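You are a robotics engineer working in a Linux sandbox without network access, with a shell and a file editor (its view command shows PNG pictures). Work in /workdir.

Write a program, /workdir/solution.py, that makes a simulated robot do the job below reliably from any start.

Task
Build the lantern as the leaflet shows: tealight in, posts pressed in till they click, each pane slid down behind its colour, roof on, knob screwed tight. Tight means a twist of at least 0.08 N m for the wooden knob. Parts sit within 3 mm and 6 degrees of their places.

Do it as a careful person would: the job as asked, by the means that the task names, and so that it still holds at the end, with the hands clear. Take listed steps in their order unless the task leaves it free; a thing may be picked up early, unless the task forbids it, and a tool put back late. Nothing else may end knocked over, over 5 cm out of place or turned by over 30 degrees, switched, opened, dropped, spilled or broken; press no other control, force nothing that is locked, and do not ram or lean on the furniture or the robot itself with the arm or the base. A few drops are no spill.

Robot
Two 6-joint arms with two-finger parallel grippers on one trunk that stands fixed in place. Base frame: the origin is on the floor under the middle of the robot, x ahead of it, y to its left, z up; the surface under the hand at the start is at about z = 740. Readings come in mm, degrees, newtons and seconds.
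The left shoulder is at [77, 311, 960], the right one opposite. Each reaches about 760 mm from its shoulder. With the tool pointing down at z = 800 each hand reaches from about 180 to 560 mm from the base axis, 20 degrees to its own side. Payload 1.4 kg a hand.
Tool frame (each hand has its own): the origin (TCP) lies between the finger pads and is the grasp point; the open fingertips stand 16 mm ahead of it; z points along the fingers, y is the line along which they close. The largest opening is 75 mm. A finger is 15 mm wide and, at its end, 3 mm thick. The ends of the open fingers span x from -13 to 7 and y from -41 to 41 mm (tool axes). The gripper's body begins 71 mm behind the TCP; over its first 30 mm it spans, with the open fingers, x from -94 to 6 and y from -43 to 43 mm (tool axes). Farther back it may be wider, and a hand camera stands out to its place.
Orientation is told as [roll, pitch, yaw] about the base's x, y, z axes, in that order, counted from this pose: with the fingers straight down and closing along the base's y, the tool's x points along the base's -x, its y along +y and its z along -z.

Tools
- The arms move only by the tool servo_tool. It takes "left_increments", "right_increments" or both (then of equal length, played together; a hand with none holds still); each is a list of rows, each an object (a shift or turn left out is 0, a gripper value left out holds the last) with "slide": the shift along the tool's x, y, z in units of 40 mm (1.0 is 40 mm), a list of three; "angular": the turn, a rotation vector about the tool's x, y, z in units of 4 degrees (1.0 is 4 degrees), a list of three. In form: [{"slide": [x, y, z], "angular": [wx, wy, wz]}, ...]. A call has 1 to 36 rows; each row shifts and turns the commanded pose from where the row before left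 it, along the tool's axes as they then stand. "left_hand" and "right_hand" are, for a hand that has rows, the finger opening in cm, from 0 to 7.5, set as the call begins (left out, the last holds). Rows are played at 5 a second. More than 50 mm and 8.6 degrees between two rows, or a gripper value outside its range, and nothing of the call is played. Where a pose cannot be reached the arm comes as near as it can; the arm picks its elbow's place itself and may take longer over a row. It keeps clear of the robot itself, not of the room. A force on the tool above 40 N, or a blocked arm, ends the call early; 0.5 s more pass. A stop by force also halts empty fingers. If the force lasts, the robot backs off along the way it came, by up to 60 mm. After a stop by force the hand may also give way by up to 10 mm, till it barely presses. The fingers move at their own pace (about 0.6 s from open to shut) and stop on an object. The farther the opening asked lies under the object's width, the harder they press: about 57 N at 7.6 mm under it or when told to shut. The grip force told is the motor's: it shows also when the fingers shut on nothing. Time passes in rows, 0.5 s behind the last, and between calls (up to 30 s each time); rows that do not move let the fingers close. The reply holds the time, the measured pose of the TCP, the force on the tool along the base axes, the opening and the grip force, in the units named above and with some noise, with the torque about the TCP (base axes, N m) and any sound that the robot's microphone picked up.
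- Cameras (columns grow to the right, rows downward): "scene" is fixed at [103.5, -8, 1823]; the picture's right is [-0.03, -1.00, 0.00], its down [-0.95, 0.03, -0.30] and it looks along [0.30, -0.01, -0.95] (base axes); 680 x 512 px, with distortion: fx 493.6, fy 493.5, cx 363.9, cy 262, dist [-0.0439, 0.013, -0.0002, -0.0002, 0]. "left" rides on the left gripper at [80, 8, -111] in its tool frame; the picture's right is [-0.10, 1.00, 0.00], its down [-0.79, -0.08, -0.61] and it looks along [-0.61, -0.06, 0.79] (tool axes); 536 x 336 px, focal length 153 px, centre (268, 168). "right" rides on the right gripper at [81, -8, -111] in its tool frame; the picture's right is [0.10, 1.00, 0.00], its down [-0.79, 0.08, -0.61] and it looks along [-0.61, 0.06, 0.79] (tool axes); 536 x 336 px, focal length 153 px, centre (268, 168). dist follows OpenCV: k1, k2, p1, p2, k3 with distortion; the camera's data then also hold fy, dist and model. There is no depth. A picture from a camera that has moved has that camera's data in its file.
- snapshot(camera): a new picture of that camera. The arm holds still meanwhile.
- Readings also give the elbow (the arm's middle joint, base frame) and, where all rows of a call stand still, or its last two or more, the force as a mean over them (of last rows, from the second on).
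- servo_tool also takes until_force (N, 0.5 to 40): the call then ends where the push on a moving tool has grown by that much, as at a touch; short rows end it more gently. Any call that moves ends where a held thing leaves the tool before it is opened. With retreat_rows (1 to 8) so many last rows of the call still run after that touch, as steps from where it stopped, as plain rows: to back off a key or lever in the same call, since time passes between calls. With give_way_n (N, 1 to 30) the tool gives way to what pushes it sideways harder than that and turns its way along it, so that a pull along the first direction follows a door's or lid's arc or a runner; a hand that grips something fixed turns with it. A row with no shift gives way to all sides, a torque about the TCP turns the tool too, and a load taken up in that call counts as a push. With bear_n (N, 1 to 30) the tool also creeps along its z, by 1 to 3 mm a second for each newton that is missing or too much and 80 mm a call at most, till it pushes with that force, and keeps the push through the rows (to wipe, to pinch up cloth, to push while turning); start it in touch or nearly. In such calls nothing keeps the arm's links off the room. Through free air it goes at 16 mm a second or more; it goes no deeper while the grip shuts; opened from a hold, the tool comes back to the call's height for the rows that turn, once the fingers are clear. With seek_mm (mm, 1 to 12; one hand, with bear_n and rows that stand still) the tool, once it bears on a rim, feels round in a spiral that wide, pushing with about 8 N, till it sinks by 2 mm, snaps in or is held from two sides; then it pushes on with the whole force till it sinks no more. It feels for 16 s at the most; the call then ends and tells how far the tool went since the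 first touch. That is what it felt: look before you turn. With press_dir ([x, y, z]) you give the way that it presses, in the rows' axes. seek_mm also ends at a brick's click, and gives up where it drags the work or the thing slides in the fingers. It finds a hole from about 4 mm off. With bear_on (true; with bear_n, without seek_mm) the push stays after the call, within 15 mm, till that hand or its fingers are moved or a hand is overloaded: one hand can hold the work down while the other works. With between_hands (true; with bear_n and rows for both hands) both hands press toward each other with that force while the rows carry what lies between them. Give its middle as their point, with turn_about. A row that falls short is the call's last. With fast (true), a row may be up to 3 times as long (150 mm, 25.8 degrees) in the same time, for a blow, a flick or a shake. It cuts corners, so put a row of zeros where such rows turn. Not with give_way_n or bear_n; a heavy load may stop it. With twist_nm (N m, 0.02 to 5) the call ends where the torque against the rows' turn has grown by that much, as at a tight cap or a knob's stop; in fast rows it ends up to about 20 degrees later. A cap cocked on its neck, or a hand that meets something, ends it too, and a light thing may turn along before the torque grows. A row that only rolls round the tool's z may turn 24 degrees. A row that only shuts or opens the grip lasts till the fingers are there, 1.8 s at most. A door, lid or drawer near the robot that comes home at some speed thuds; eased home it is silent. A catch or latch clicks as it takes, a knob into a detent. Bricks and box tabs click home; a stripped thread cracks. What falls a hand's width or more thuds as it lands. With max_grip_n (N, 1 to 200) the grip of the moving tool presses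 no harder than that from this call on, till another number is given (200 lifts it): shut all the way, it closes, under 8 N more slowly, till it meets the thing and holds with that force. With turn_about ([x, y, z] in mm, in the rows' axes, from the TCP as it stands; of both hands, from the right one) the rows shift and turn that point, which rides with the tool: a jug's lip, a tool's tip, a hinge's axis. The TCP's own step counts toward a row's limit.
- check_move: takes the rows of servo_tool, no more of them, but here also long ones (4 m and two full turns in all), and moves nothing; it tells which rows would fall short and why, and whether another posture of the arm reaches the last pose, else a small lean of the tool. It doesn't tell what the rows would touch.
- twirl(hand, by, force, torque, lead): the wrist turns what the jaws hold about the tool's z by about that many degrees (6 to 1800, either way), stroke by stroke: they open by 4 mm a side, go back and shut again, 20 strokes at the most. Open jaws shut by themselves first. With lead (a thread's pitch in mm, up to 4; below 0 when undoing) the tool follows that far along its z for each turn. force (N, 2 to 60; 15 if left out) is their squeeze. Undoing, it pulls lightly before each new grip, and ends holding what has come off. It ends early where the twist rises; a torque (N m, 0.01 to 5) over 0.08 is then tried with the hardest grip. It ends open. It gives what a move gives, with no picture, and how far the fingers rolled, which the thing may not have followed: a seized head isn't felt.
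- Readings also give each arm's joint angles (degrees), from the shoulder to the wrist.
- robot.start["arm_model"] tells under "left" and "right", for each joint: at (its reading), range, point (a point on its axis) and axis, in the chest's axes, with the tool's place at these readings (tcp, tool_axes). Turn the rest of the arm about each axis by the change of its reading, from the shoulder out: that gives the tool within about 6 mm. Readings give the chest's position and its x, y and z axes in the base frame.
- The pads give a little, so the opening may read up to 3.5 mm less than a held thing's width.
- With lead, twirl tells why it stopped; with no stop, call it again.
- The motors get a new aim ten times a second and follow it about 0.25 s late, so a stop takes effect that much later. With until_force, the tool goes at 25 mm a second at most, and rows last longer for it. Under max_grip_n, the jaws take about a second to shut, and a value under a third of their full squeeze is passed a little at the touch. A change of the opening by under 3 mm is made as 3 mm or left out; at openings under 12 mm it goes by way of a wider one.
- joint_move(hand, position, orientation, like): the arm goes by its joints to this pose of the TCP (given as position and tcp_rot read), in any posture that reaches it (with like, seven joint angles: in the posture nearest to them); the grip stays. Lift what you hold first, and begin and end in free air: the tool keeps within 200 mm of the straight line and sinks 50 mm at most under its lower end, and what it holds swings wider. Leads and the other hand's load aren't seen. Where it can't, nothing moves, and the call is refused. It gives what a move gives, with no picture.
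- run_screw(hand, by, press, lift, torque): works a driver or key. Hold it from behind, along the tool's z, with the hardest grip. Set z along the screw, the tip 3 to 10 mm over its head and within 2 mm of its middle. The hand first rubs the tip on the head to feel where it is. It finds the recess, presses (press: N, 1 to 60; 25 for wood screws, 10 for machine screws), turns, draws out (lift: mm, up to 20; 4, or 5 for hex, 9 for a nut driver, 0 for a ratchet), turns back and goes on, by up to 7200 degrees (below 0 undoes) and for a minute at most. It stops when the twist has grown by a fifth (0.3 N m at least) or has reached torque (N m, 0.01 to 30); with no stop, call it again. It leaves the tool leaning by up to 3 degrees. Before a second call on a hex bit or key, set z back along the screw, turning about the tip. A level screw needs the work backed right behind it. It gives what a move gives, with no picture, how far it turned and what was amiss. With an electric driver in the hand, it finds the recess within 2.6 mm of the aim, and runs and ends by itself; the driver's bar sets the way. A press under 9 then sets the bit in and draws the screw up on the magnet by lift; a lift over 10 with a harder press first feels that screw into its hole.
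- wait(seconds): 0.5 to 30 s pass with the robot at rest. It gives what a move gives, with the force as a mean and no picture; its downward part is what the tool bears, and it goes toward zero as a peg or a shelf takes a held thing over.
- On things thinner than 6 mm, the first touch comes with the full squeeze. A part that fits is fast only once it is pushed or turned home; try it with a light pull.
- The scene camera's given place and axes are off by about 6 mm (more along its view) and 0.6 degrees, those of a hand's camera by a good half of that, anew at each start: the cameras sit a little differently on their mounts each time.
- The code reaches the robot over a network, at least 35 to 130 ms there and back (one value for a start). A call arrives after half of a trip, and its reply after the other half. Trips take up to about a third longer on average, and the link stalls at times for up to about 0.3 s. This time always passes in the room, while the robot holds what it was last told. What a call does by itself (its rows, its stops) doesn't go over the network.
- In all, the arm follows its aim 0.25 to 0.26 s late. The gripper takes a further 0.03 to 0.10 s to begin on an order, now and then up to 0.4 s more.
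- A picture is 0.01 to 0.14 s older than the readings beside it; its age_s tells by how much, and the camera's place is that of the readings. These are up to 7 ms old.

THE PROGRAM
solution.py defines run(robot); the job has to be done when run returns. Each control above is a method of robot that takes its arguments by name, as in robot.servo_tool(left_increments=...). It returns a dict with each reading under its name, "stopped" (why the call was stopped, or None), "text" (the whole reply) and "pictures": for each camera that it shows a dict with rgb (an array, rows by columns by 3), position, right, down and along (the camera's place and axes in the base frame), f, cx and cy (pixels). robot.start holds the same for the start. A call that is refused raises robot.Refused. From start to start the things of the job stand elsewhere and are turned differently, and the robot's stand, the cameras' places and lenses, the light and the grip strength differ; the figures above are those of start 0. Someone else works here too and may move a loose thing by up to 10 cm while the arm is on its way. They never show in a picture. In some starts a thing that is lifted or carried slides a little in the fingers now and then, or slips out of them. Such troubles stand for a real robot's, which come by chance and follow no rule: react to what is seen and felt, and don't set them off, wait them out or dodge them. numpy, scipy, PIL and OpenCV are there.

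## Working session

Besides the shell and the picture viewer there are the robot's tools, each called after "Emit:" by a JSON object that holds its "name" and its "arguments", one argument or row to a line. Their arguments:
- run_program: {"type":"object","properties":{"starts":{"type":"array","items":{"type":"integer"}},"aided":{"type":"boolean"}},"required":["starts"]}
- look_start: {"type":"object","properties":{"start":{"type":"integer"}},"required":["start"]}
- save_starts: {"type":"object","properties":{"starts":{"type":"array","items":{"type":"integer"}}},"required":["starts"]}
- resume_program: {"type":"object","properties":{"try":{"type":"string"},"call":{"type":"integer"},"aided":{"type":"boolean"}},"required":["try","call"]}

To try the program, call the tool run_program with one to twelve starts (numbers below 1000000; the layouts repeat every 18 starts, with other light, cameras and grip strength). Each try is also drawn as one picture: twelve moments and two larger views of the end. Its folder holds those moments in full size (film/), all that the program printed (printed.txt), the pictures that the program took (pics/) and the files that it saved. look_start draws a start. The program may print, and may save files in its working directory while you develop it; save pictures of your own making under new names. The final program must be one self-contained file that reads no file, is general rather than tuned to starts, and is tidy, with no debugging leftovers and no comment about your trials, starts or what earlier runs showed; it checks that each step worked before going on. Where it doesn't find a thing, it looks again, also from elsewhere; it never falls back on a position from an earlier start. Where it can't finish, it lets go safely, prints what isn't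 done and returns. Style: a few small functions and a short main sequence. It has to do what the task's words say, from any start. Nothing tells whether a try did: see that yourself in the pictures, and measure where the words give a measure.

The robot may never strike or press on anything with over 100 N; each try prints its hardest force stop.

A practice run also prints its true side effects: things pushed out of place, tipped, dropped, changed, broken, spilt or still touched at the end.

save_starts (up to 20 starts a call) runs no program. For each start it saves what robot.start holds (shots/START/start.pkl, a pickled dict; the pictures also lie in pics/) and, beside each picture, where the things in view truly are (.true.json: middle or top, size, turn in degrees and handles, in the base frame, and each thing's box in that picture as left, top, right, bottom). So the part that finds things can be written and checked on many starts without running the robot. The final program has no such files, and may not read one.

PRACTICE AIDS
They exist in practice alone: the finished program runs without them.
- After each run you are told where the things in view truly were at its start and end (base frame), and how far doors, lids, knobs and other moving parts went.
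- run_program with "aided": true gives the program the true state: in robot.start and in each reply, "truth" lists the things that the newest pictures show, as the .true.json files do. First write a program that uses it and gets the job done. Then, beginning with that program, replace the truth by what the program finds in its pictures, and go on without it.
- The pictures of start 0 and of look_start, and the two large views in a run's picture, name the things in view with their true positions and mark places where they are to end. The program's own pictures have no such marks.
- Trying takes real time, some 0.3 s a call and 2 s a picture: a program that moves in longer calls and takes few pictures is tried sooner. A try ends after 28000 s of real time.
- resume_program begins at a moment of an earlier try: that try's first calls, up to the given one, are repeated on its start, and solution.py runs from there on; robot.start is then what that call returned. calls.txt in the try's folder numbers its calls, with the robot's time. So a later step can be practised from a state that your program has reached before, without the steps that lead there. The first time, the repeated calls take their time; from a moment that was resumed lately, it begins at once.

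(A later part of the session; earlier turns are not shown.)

View /workdir/tmp/z0.png

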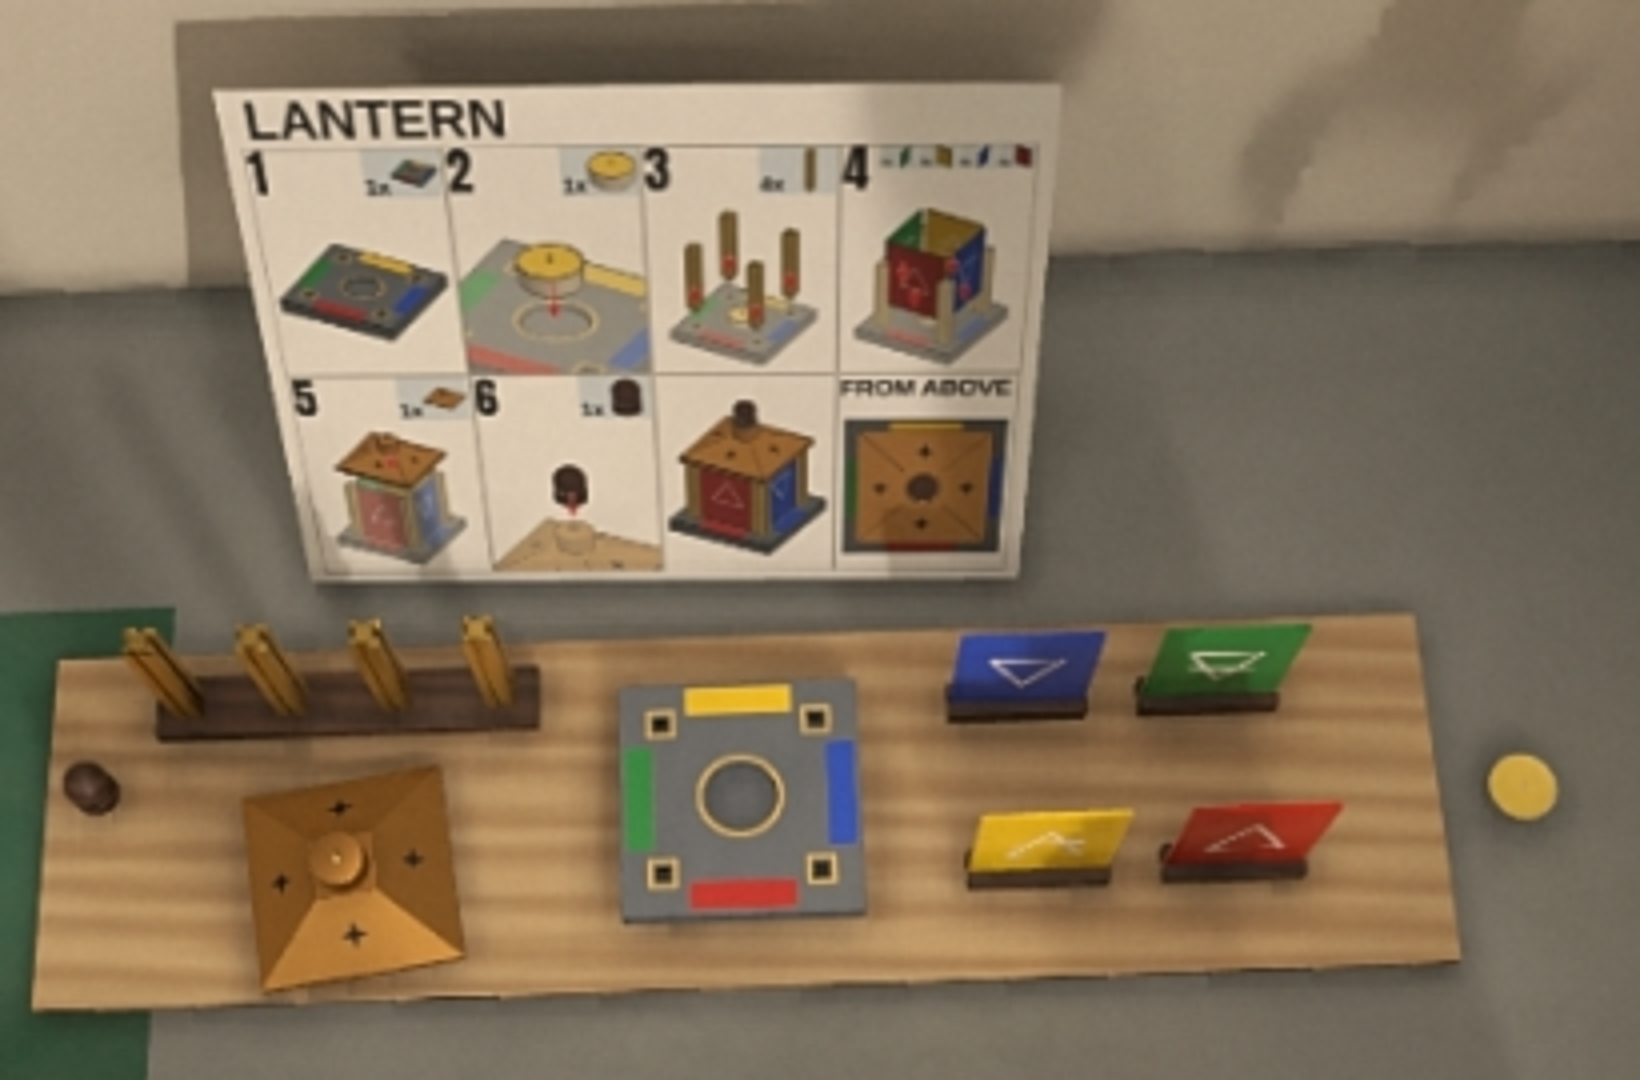

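View /workdir/tmp/m0.png

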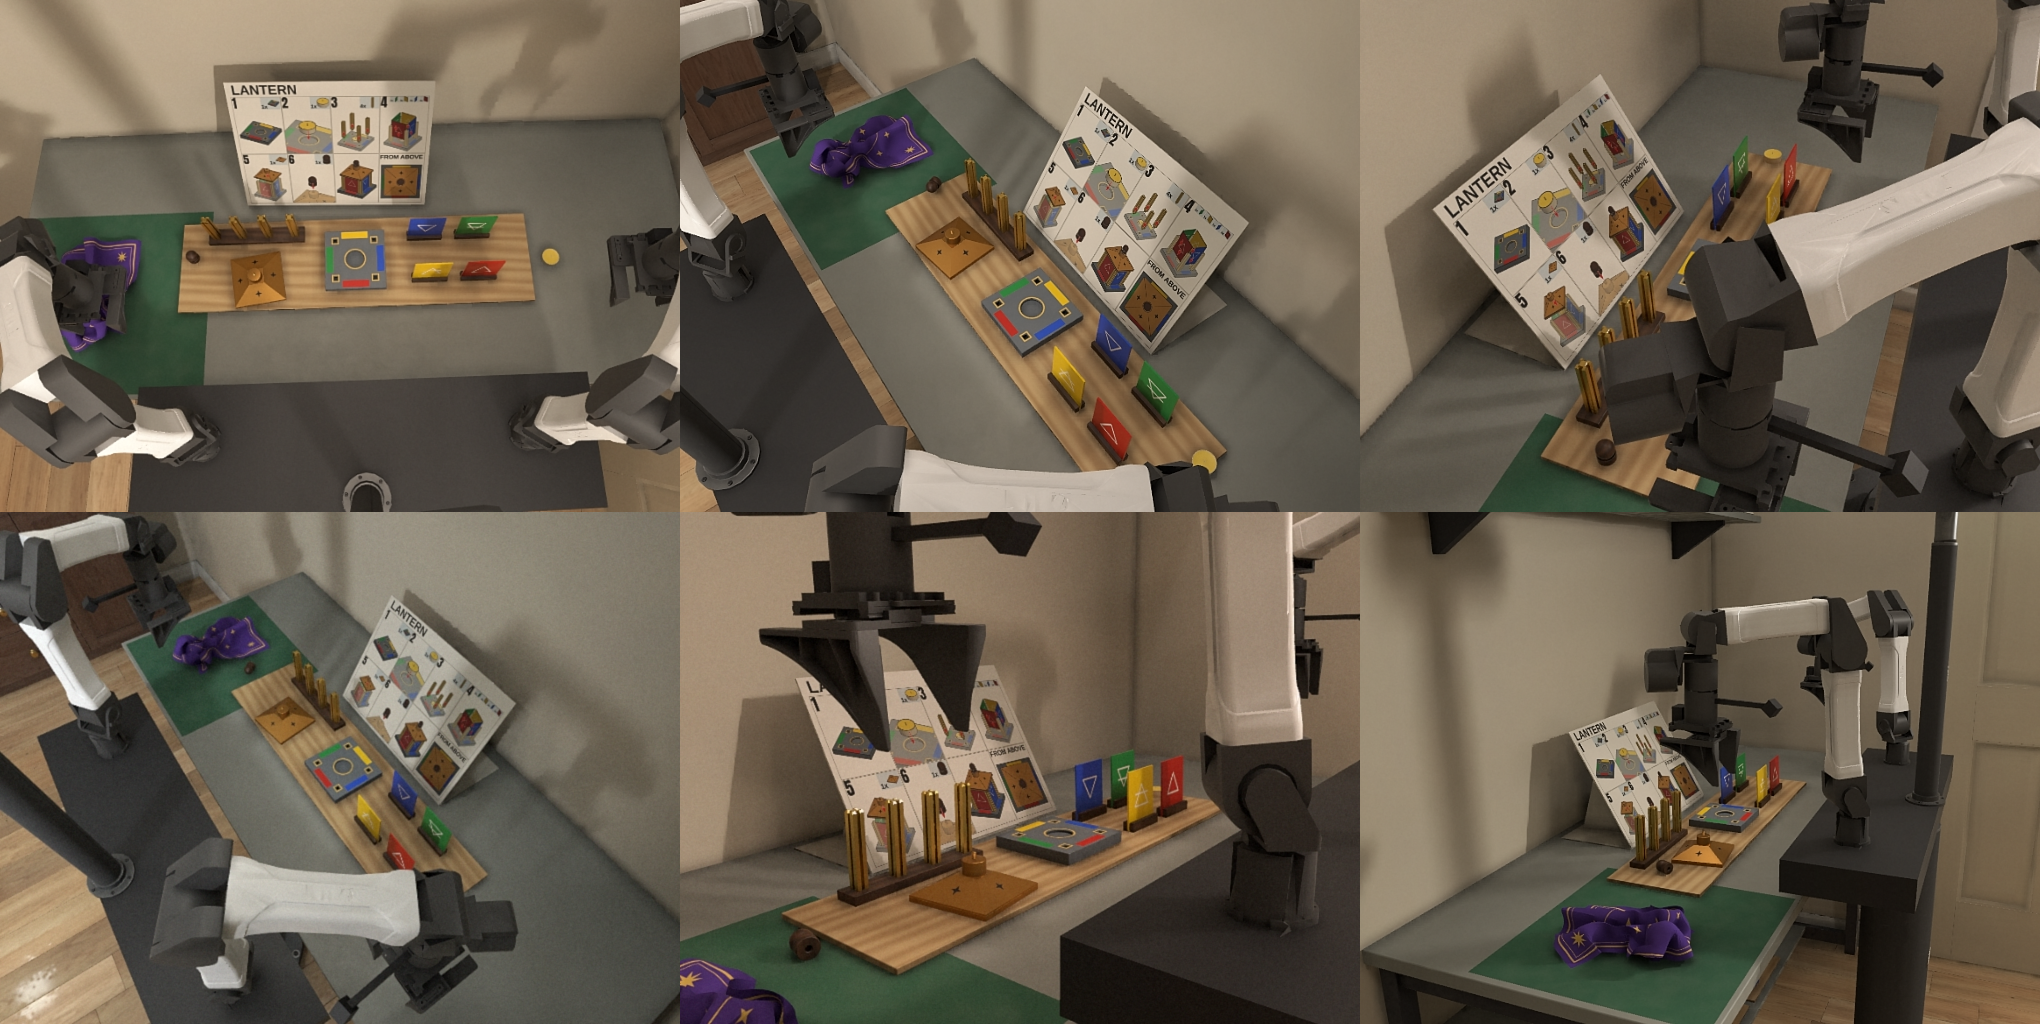

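View /workdir/tmp/m1.png

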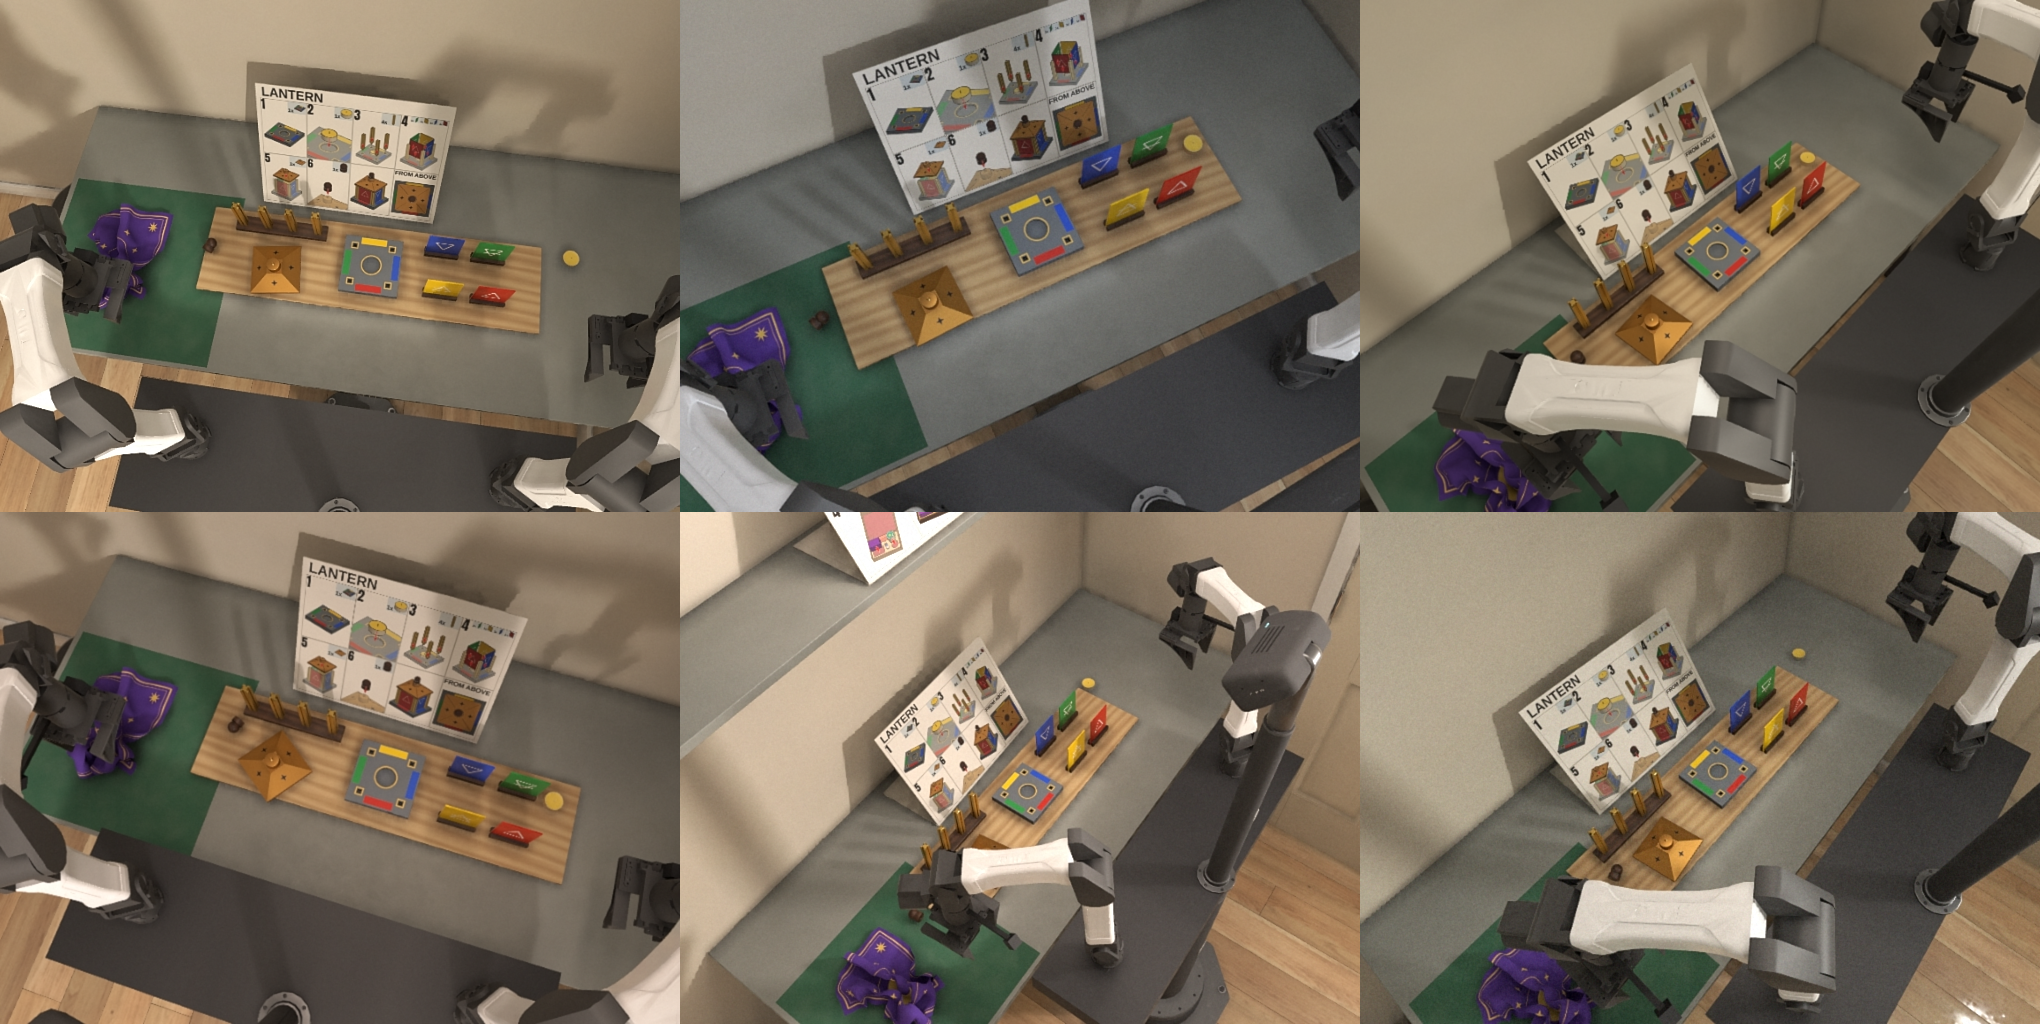

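View /workdir/tmp/m2.png

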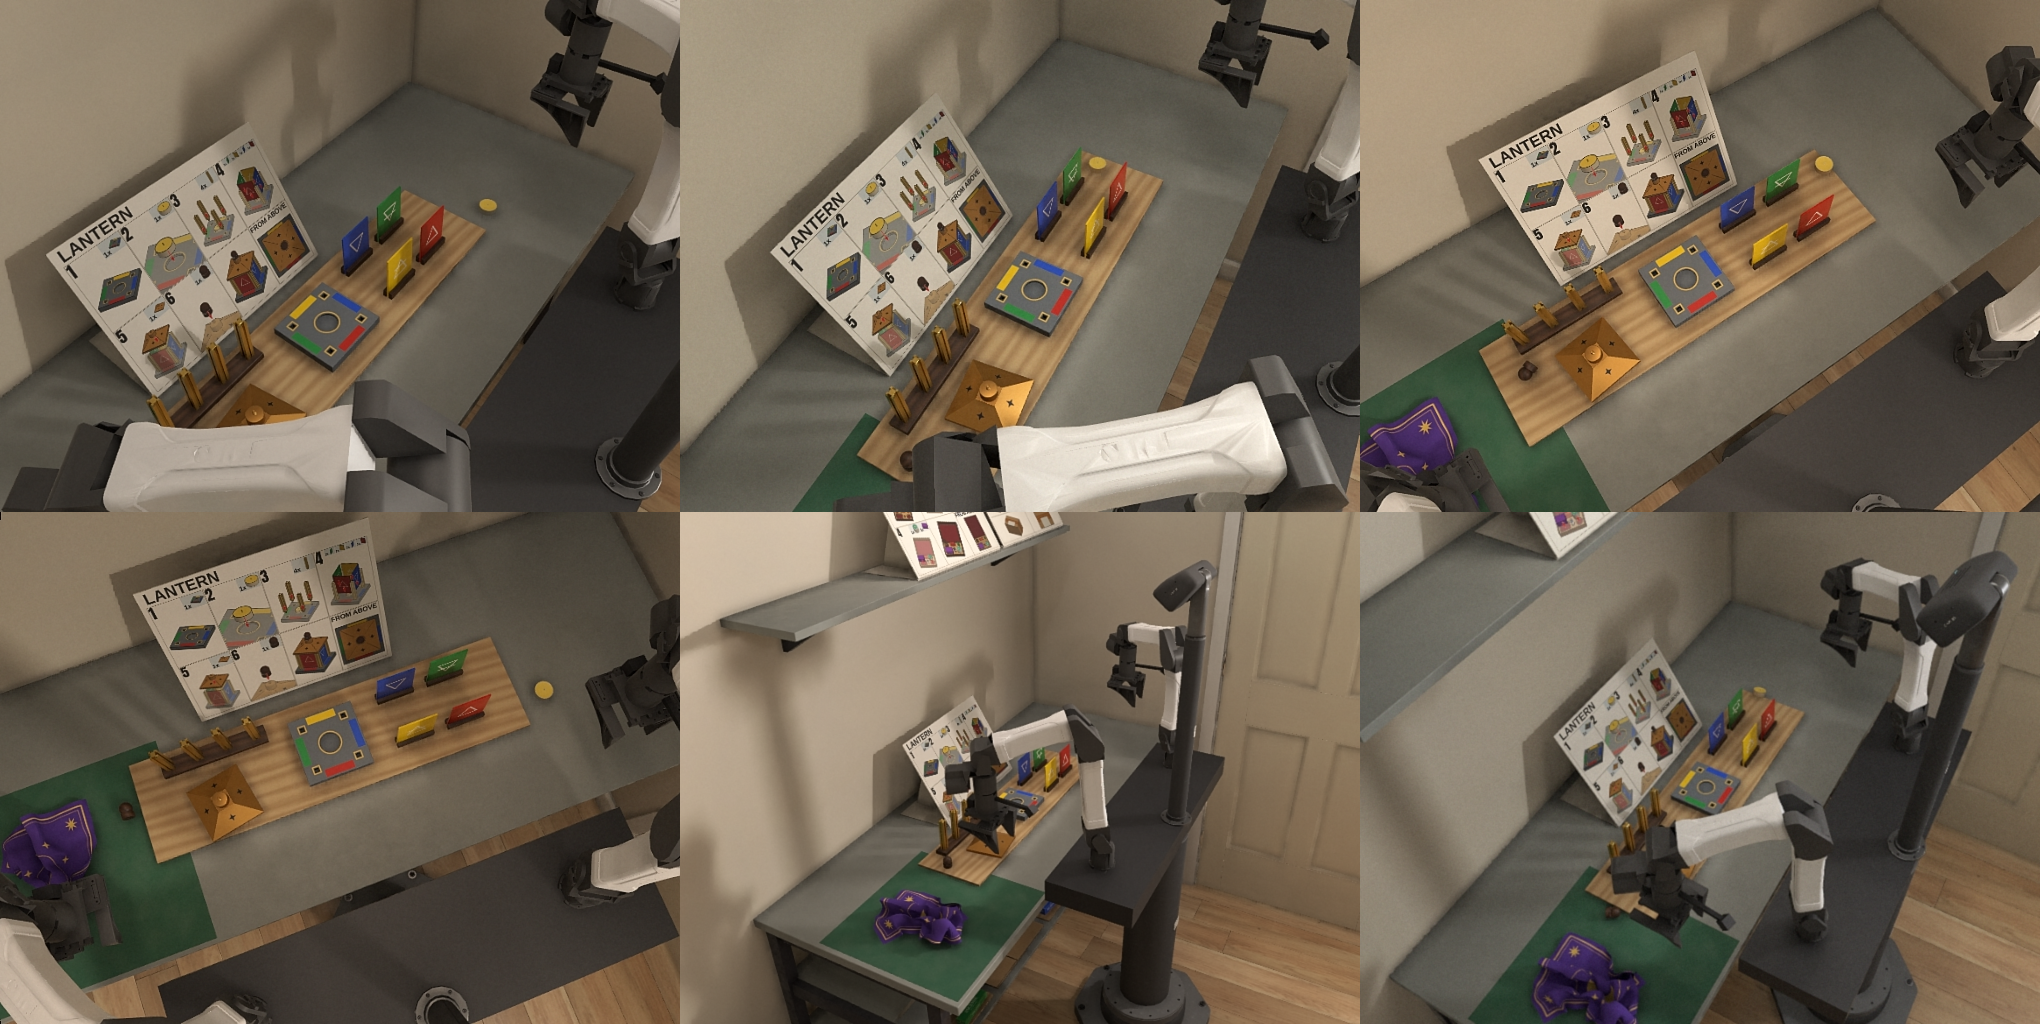

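```bash
cd /workdir; cat > tmp/tab.py <<'E'
import json,pickle,sys
for i in map(int,sys.argv[1:]):
    s=pickle.load(open(f'shots/{i}/start.pkl','rb'))
    th={}
    for c in ['scene','left','right']:
        for t in json.load(open(f'shots/{i}/pics/000_{c}.true.json'))['things']:
            th[(t['name'],tuple(t['centre']))]=t
    p=s['pictures']['scene']
    print(i,'cam',p['position'],'f',p['f'],'chest',s['chest position'],'handf',s['pictures']['left']['f'],s['pictures']['right']['f'], s['pictures']['left']['rgb'].shape, p['rgb'].shape)
    out=[]
    for (n,c),t in sorted(th.items()):
        if 'cloth' in n: continue
        out.append(f"{n.split()[0] if 'pane' in n else n.split()[-1]}({c[0]:.0f},{c[1]:.0f},{c[2]:.0f} y{t.get('yaw'):.0f} t{t.get('tilt')})")
    print('   ',' '.join(out))
E
python3 tmp/tab.py $(seq 0 17)
```

```text
0 cam [ 103.5   -8.  1823. ] f 493.6 chest [0.1, 0.3, 960.1] handf 152.6 152.6 (336, 536, 3) (512, 680, 3)
    tealight(429,-436,747 y-18 t0) blue(492,-150,798 y-90 t2) green(492,-260,798 y-90 t2) post(503,145,807 y-90 t0) post(503,205,807 y-90 t0) post(503,265,807 y-90 t0) post(503,325,807 y-90 t0) roof(399,230,777 y-82 t0) red(392,-265,798 y-90 t2) knob(455,380,766 y-90 t0) yellow(392,-155,798 y-90 t2)
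1 cam [ 147.2 -491.9 1680.7] f 598.3 chest [0.2, 0.0, 960.2] handf 152.6 152.6 (336, 536, 3) (512, 680, 3)
    tealight(540,-383,756 y-108 t0) blue(542,-150,798 y-90 t2) green(542,-260,798 y-90 t2) post(553,145,807 y-90 t0) post(553,205,807 y-90 t0) post(553,265,807 y-90 t0) post(553,325,807 y-90 t0) roof(449,230,777 y-82 t0) red(442,-265,798 y-90 t2) knob(496,403,762 y90 t90) yellow(442,-155,798 y-90 t2)
2 cam [ 211.3  726.2 1492.4] f 622.3 chest [-0.1, 0.0, 960.0] handf 152.6 152.6 (336, 536, 3) (512, 680, 3)
    tealight(510,-380,756 y-113 t0) blue(542,-150,798 y-90 t2) green(542,-260,798 y-90 t2) post(553,145,807 y-90 t0) post(553,205,807 y-90 t0) post(553,265,807 y-90 t0) post(553,325,807 y-90 t0) board(485,10,752 y-90 t0) roof(434,234,777 y-61 t0) red(442,-265,798 y-90 t2) base(485,10,759 y-90 t0) knob(505,380,766 y-90 t0) yellow(442,-155,798 y-90 t2)
3 cam [ 153.4 -533.4 1688.5] f 465.6 chest [0.0, 0.0, 960.1] handf 152.6 152.6 (336, 536, 3) (512, 680, 3)
    tealight(511,-470,747 y-77 t0) blue(542,-150,798 y-90 t2) green(542,-260,798 y-90 t2) post(553,145,807 y-90 t0) post(553,205,807 y-90 t0) post(553,265,807 y-90 t0) post(553,325,807 y-90 t0) roof(449,230,777 y-82 t0) red(442,-265,798 y-90 t2) knob(461,455,753 y-53 t90) yellow(442,-155,798 y-90 t2)
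4 cam [ -98.2  781.6 1068.2] f 668.2 chest [-0.0, -0.0, 959.9] handf 152.6 152.6 (336, 536, 3) (512, 680, 3)
    tealight(525,-355,756 y-90 t0) blue(542,-150,798 y-90 t2) green(542,-260,798 y-90 t2) post(553,145,807 y-90 t0) post(553,205,807 y-90 t0) post(553,265,807 y-90 t0) post(553,325,807 y-90 t0) roof(449,230,777 y-82 t0) red(442,-265,798 y-90 t2) knob(493,441,753 y166 t90) yellow(442,-155,798 y-90 t2)
5 cam [-170.6 1533.2 1356.3] f 695.7 chest [0.2, -0.1, 960.1] handf 152.6 152.6 (336, 536, 3) (512, 680, 3)
    tealight(472,-396,755 y-168 t24) blue(492,-150,798 y-90 t2) green(492,-260,798 y-90 t2) post(503,145,807 y-90 t0) post(503,205,807 y-90 t0) post(503,265,807 y-90 t0) post(503,325,807 y-90 t0) roof(399,230,777 y-82 t0) red(392,-265,798 y-90 t2) knob(443,341,762 y157 t90) yellow(392,-155,798 y-90 t2)
6 cam [ 145.1  -19.6 1856.5] f 492.2 chest [-0.1, -0.0, 960.0] handf 152.6 152.6 (336, 536, 3) (512, 680, 3)
    tealight(570,-458,747 y67 t0) blue(542,-150,798 y-90 t2) green(542,-260,798 y-90 t2) post(553,145,807 y-90 t0) post(553,205,807 y-90 t0) post(553,265,807 y-90 t0) post(553,325,807 y-90 t0) roof(449,230,777 y-82 t0) red(442,-265,798 y-90 t2) knob(487,395,762 y161 t90) yellow(442,-155,798 y-90 t2)
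7 cam [ 110.2  128.3 1815. ] f 599.3 chest [-0.1, -0.1, 960.0] handf 152.6 152.6 (336, 536, 3) (512, 680, 3)
    tealight(525,-405,756 y-90 t0) blue(542,-200,798 y-90 t2) green(542,-310,798 y-90 t2) post(553,95,807 y-90 t0) post(553,155,807 y-90 t0) post(553,215,807 y-90 t0) post(553,275,807 y-90 t0) roof(433,194,777 y4 t0) red(442,-315,798 y-90 t2) knob(495,392,753 y23 t90) yellow(442,-205,798 y-90 t2)
8 cam [  46.3  427.5 1676.2] f 499.0 chest [-0.0, -0.0, 960.0] handf 152.6 152.6 (336, 536, 3) (512, 680, 3)
    tealight(525,-355,756 y-90 t0) blue(542,-150,798 y-90 t2) green(542,-260,798 y-90 t2) post(553,145,807 y-90 t0) post(553,205,807 y-90 t0) post(553,265,807 y-90 t0) post(553,325,807 y-90 t0) roof(449,230,777 y-82 t0) red(442,-265,798 y-90 t2) knob(505,380,766 y-90 t0) yellow(442,-155,798 y-90 t2)
9 cam [ 131.3  -80.  1826.2] f 527.2 chest [0.0, -0.2, 959.8] handf 152.6 152.6 (336, 536, 3) (512, 680, 3)
    tealight(490,-386,756 y2 t0) blue(492,-200,798 y-90 t2) green(492,-310,798 y-90 t2) post(503,95,807 y-90 t0) post(503,155,807 y-90 t0) post(503,215,807 y-90 t0) post(503,275,807 y-90 t0) roof(395,191,777 y-127 t0) red(392,-315,798 y-90 t2) knob(452,302,762 y-19 t90) yellow(392,-205,798 y-90 t2)
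10 cam [-163.9  816.4 2290.4] f 695.7 chest [0.1, -0.1, 960.1] handf 152.6 152.6 (336, 536, 3) (512, 680, 3)
    tealight(572,-417,747 y124 t0) blue(542,-150,798 y-90 t2) green(542,-260,798 y-90 t2) post(553,145,807 y-90 t0) post(553,205,807 y-90 t0) post(553,265,807 y-90 t0) post(553,325,807 y-90 t0) roof(449,230,777 y-82 t0) red(442,-265,798 y-90 t2) knob(503,444,753 y98 t92) yellow(442,-155,798 y-90 t2)
11 cam [ 106.3  449.2 1698.8] f 448.3 chest [-0.0, -0.3, 960.1] handf 152.6 152.6 (336, 536, 3) (512, 680, 3)
    tealight(567,-467,747 y-112 t0) blue(542,-150,798 y-90 t2) green(542,-260,798 y-90 t2) post(553,145,807 y-90 t0) post(553,205,807 y-90 t0) post(553,265,807 y-90 t0) post(553,325,807 y-90 t0) roof(449,230,777 y-82 t0) red(442,-265,798 y-90 t2) knob(496,343,762 y116 t90) yellow(442,-155,798 y-90 t2)
12 cam [  35.3  480.6 1659. ] f 609.3 chest [0.2, -0.1, 959.9] handf 152.6 152.6 (336, 536, 3) (512, 680, 3)
    tealight(413,-453,747 y-86 t0) blue(542,-150,798 y-90 t2) green(542,-260,798 y-90 t2) post(553,145,807 y-90 t0) post(553,205,807 y-90 t0) post(553,265,807 y-90 t0) post(553,325,807 y-90 t0) roof(449,230,777 y-82 t0) red(442,-265,798 y-90 t2) knob(493,391,762 y45 t90) yellow(442,-155,798 y-90 t2)
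13 cam [ 181.9  543.  1681.1] f 588.5 chest [0.1, -0.0, 959.9] handf 152.6 152.6 (336, 536, 3) (512, 680, 3)
    tealight(525,-355,756 y-90 t0) blue(542,-150,798 y-90 t2) green(542,-260,798 y-90 t2) post(553,145,807 y-90 t0) post(553,205,807 y-90 t0) post(553,265,807 y-90 t0) post(553,325,807 y-90 t0) roof(449,230,777 y-82 t0) red(442,-265,798 y-90 t2) knob(505,380,766 y-90 t0) yellow(442,-155,798 y-90 t2)
14 cam [ 122.4  177.9 1804.3] f 570.1 chest [0.0, -0.1, 960.1] handf 152.6 152.6 (336, 536, 3) (512, 680, 3)
    tealight(542,-376,756 y125 t0) blue(542,-150,798 y-90 t2) green(542,-260,798 y-90 t2) post(553,145,807 y-90 t0) post(553,205,807 y-90 t0) post(553,265,807 y-90 t0) post(553,325,807 y-90 t0) roof(449,230,777 y-82 t0) red(442,-265,798 y-90 t2) knob(498,350,762 y-66 t90) yellow(442,-155,798 y-90 t2)
15 cam [ 184.2   57.7 1845.4] f 554.9 chest [0.0, 0.1, 959.9] handf 152.6 152.6 (336, 536, 3) (512, 680, 3)
    tealight(438,-445,747 y-28 t0) blue(542,-150,798 y-90 t2) green(542,-260,798 y-90 t2) post(553,145,807 y-90 t0) post(553,205,807 y-90 t0) post(553,265,807 y-90 t0) post(553,325,807 y-90 t0) roof(447,247,777 y101 t0) red(442,-265,798 y-90 t2) knob(502,437,753 y-177 t90) yellow(442,-155,798 y-90 t2)
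16 cam [-492.3 1686.  1981.9] f 695.7 chest [0.1, 0.3, 959.9] handf 152.6 152.6 (336, 536, 3) (512, 680, 3)
    tealight(476,-462,747 y174 t0) blue(542,-150,798 y-90 t2) green(542,-260,798 y-90 t2) post(553,145,807 y-90 t0) post(553,205,807 y-90 t0) post(553,265,807 y-90 t0) post(553,325,807 y-90 t0) roof(449,230,777 y-82 t0) red(442,-265,798 y-90 t2) knob(505,380,766 y-90 t0) yellow(442,-155,798 y-90 t2)
17 cam [-121.   996.7 2186.7] f 695.7 chest [-0.1, -0.0, 960.1] handf 152.6 152.6 (336, 536, 3) (512, 680, 3)
    tealight(534,-398,754 y-126 t21) blue(542,-150,798 y-90 t2) green(542,-260,798 y-90 t2) post(553,145,807 y-90 t0) post(553,205,807 y-90 t0) post(553,265,807 y-90 t0) post(553,325,807 y-90 t0) roof(449,230,777 y-82 t0) red(442,-265,798 y-90 t2) knob(494,429,753 y33 t90) yellow(442,-155,798 y-90 t2)
```

```bash
cd /workdir; python3 - <<'E'
import json
seen=set()
for i in range(18):
  for c in ['scene','left','right']:
    for t in json.load(open(f'shots/{i}/pics/000_{c}.true.json'))['things']:
        if t['name'] not in seen or (t['name']=='wooden knob' and c=='left' and i<5):
            seen.add(t['name']); print(i,c,t)
E
cat runs/002_start1/pics/*.json; ls -R runs
```

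```text
0 scene {'name': 'beeswax tealight', 'centre': [429.0, -436.0, 747.0], 'size': [39.0, 39.0, 15.0], 'yaw': -18.0, 'tilt': 0, 'foot_top_z': [740.0, 755.0], 'box': [540, 249, 559, 266]}
0 scene {'name': 'red glass pane', 'centre': [392.0, -265.0, 798.0], 'size': [78.0, 3.0, 98.0], 'yaw': -90.0, 'tilt': 2, 'foot_top_z': [749.0, 847.0], 'box': [460, 260, 506, 277]}
0 scene {'name': 'blue glass pane', 'centre': [492.0, -150.0, 798.0], 'size': [78.0, 3.0, 98.0], 'yaw': -90.0, 'tilt': 2, 'foot_top_z': [749.0, 847.0], 'box': [407, 218, 446, 235]}
0 scene {'name': 'yellow glass pane', 'centre': [392.0, -155.0, 798.0], 'size': [78.0, 3.0, 98.0], 'yaw': -90.0, 'tilt': 2, 'foot_top_z': [749.0, 847.0], 'box': [412, 262, 453, 278]}
0 scene {'name': 'green glass pane', 'centre': [492.0, -260.0, 798.0], 'size': [78.0, 3.0, 98.0], 'yaw': -90.0, 'tilt': 2, 'foot_top_z': [749.0, 847.0], 'box': [454, 216, 498, 235]}
0 scene {'name': 'lantern roof', 'centre': [399.0, 230.0, 777.0], 'size': [114.0, 114.0, 57.0], 'yaw': -82.0, 'tilt': 0, 'foot_top_z': [749.0, 806.0], 'box': [230, 251, 287, 309]}
0 scene {'name': 'grooved lantern post', 'centre': [503.0, 325.0, 807.0], 'size': [16.0, 16.0, 110.0], 'yaw': -90.0, 'tilt': 0, 'foot_top_z': [752.0, 862.0], 'box': [201, 217, 222, 240]}
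0 scene {'name': 'wooden knob', 'centre': [455.0, 380.0, 766.0], 'size': [26.0, 26.0, 34.0], 'yaw': -90.0, 'tilt': 0, 'foot_top_z': [749.0, 783.0], 'box': [186, 251, 200, 264]}
0 scene {'name': 'purple moon cloth', 'centre': [368.0, 605.0, 763.0], 'corners': [[476.0, 688.0, 755.0], [248.0, 630.0, 753.0], [287.0, 532.0, 741.0], [507.0, 514.0, 740.0]], 'top_z': 806.0, 'own_corners': [[300.0, 643.0, 740.0], [287.0, 532.0, 741.0], [507.0, 514.0, 740.0], [426.0, 714.0, 740.0]], 'lies_open': 0.38, 'box': [60, 236, 142, 352]}
0 left {'name': 'wooden knob', 'centre': [455.0, 380.0, 766.0], 'size': [26.0, 26.0, 34.0], 'yaw': -90.0, 'tilt': 0, 'foot_top_z': [749.0, 783.0], 'box': [241, 177, 251, 191]}
1 left {'name': 'wooden knob', 'centre': [496.0, 403.0, 762.0], 'size': [26.0, 26.0, 34.0], 'yaw': 90.0, 'tilt': 90, 'foot_top_z': [749.0, 775.0], 'box': [253, 186, 265, 198]}
2 scene {'name': 'slate lantern base', 'centre': [485.0, 10.0, 759.0], 'size': [136.0, 136.0, 20.0], 'yaw': -90.0, 'tilt': 0, 'foot_top_z': [749.0, 769.0], 'box': [307, 238, 359, 302]}
2 scene {'name': 'lantern board', 'centre': [485.0, 10.0, 752.0], 'size': [800.0, 210.0, 25.0], 'yaw': -90.0, 'tilt': 0, 'foot_top_z': [740.0, 765.0], 'box': [180, 153, 472, 498]}
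2 left {'name': 'wooden knob', 'centre': [505.0, 380.0, 766.0], 'size': [26.0, 26.0, 34.0], 'yaw': -90.0, 'tilt': 0, 'foot_top_z': [749.0, 783.0], 'box': [239, 184, 248, 196]}
3 left {'name': 'wooden knob', 'centre': [461.0, 455.0, 753.0], 'size': [26.0, 26.0, 34.0], 'yaw': -53.0, 'tilt': 90, 'foot_top_z': [738.0, 768.0], 'box': [257, 168, 270, 181]}
4 left {'name': 'wooden knob', 'centre': [493.0, 441.0, 753.0], 'size': [26.0, 26.0, 34.0], 'yaw': 166.0, 'tilt': 90, 'foot_top_z': [740.0, 766.0], 'box': [260, 166, 269, 178]}
{"position": [173.6, 476.4, 1081.0], "right": [0.0915, 0.9957, 0.0078], "down": [0.7877, -0.0771, 0.6111], "along": [0.6092, -0.0499, -0.7914], "f": 152.6, "cx": 268.0, "cy": 168.0, "age_s": 0.047}{"position": [187.6, -461.9, 1081.1], "right": [-0.0924, 0.9957, -0.0085], "down": [0.788, 0.0783, 0.6107], "along": [0.6087, 0.0497, -0.7918], "f": 152.6, "cx": 268.0, "cy": 168.0, "age_s": 0.031}{"position": [147.2, -491.9, 1680.7], "right": [0.8118, -0.5839, 0.0], "down": [-0.4604, -0.6401, -0.6151], "along": [0.3592, 0.4994, -0.7884], "f": 598.3, "cx": 363.9, "cy": 262.0, "fy": 598.1, "dist": [-0.0439, 0.013, -0.0002, -0.0002, 0], "model": "radial", "age_s": 0.066}runs:
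002_start1

runs/002_start1:
pics

runs/002_start1/pics:
000_left.json
000_left.png
000_right.json
000_right.png
000_scene.json
000_scene.png
```

```bash
cd /workdir; python3 -c "
from PIL import Image
im=Image.open('shots/4/pics/000_scene.png').crop((80,80,560,480)).resize((480*3,400*3),Image.BICUBIC); im.save('tmp/z0.png')
im=Image.open('shots/0/pics/000_left.png').resize((536*3,336*3),Image.BICUBIC); im.save('tmp/z1.png')
"
```

```text
(no output)
```

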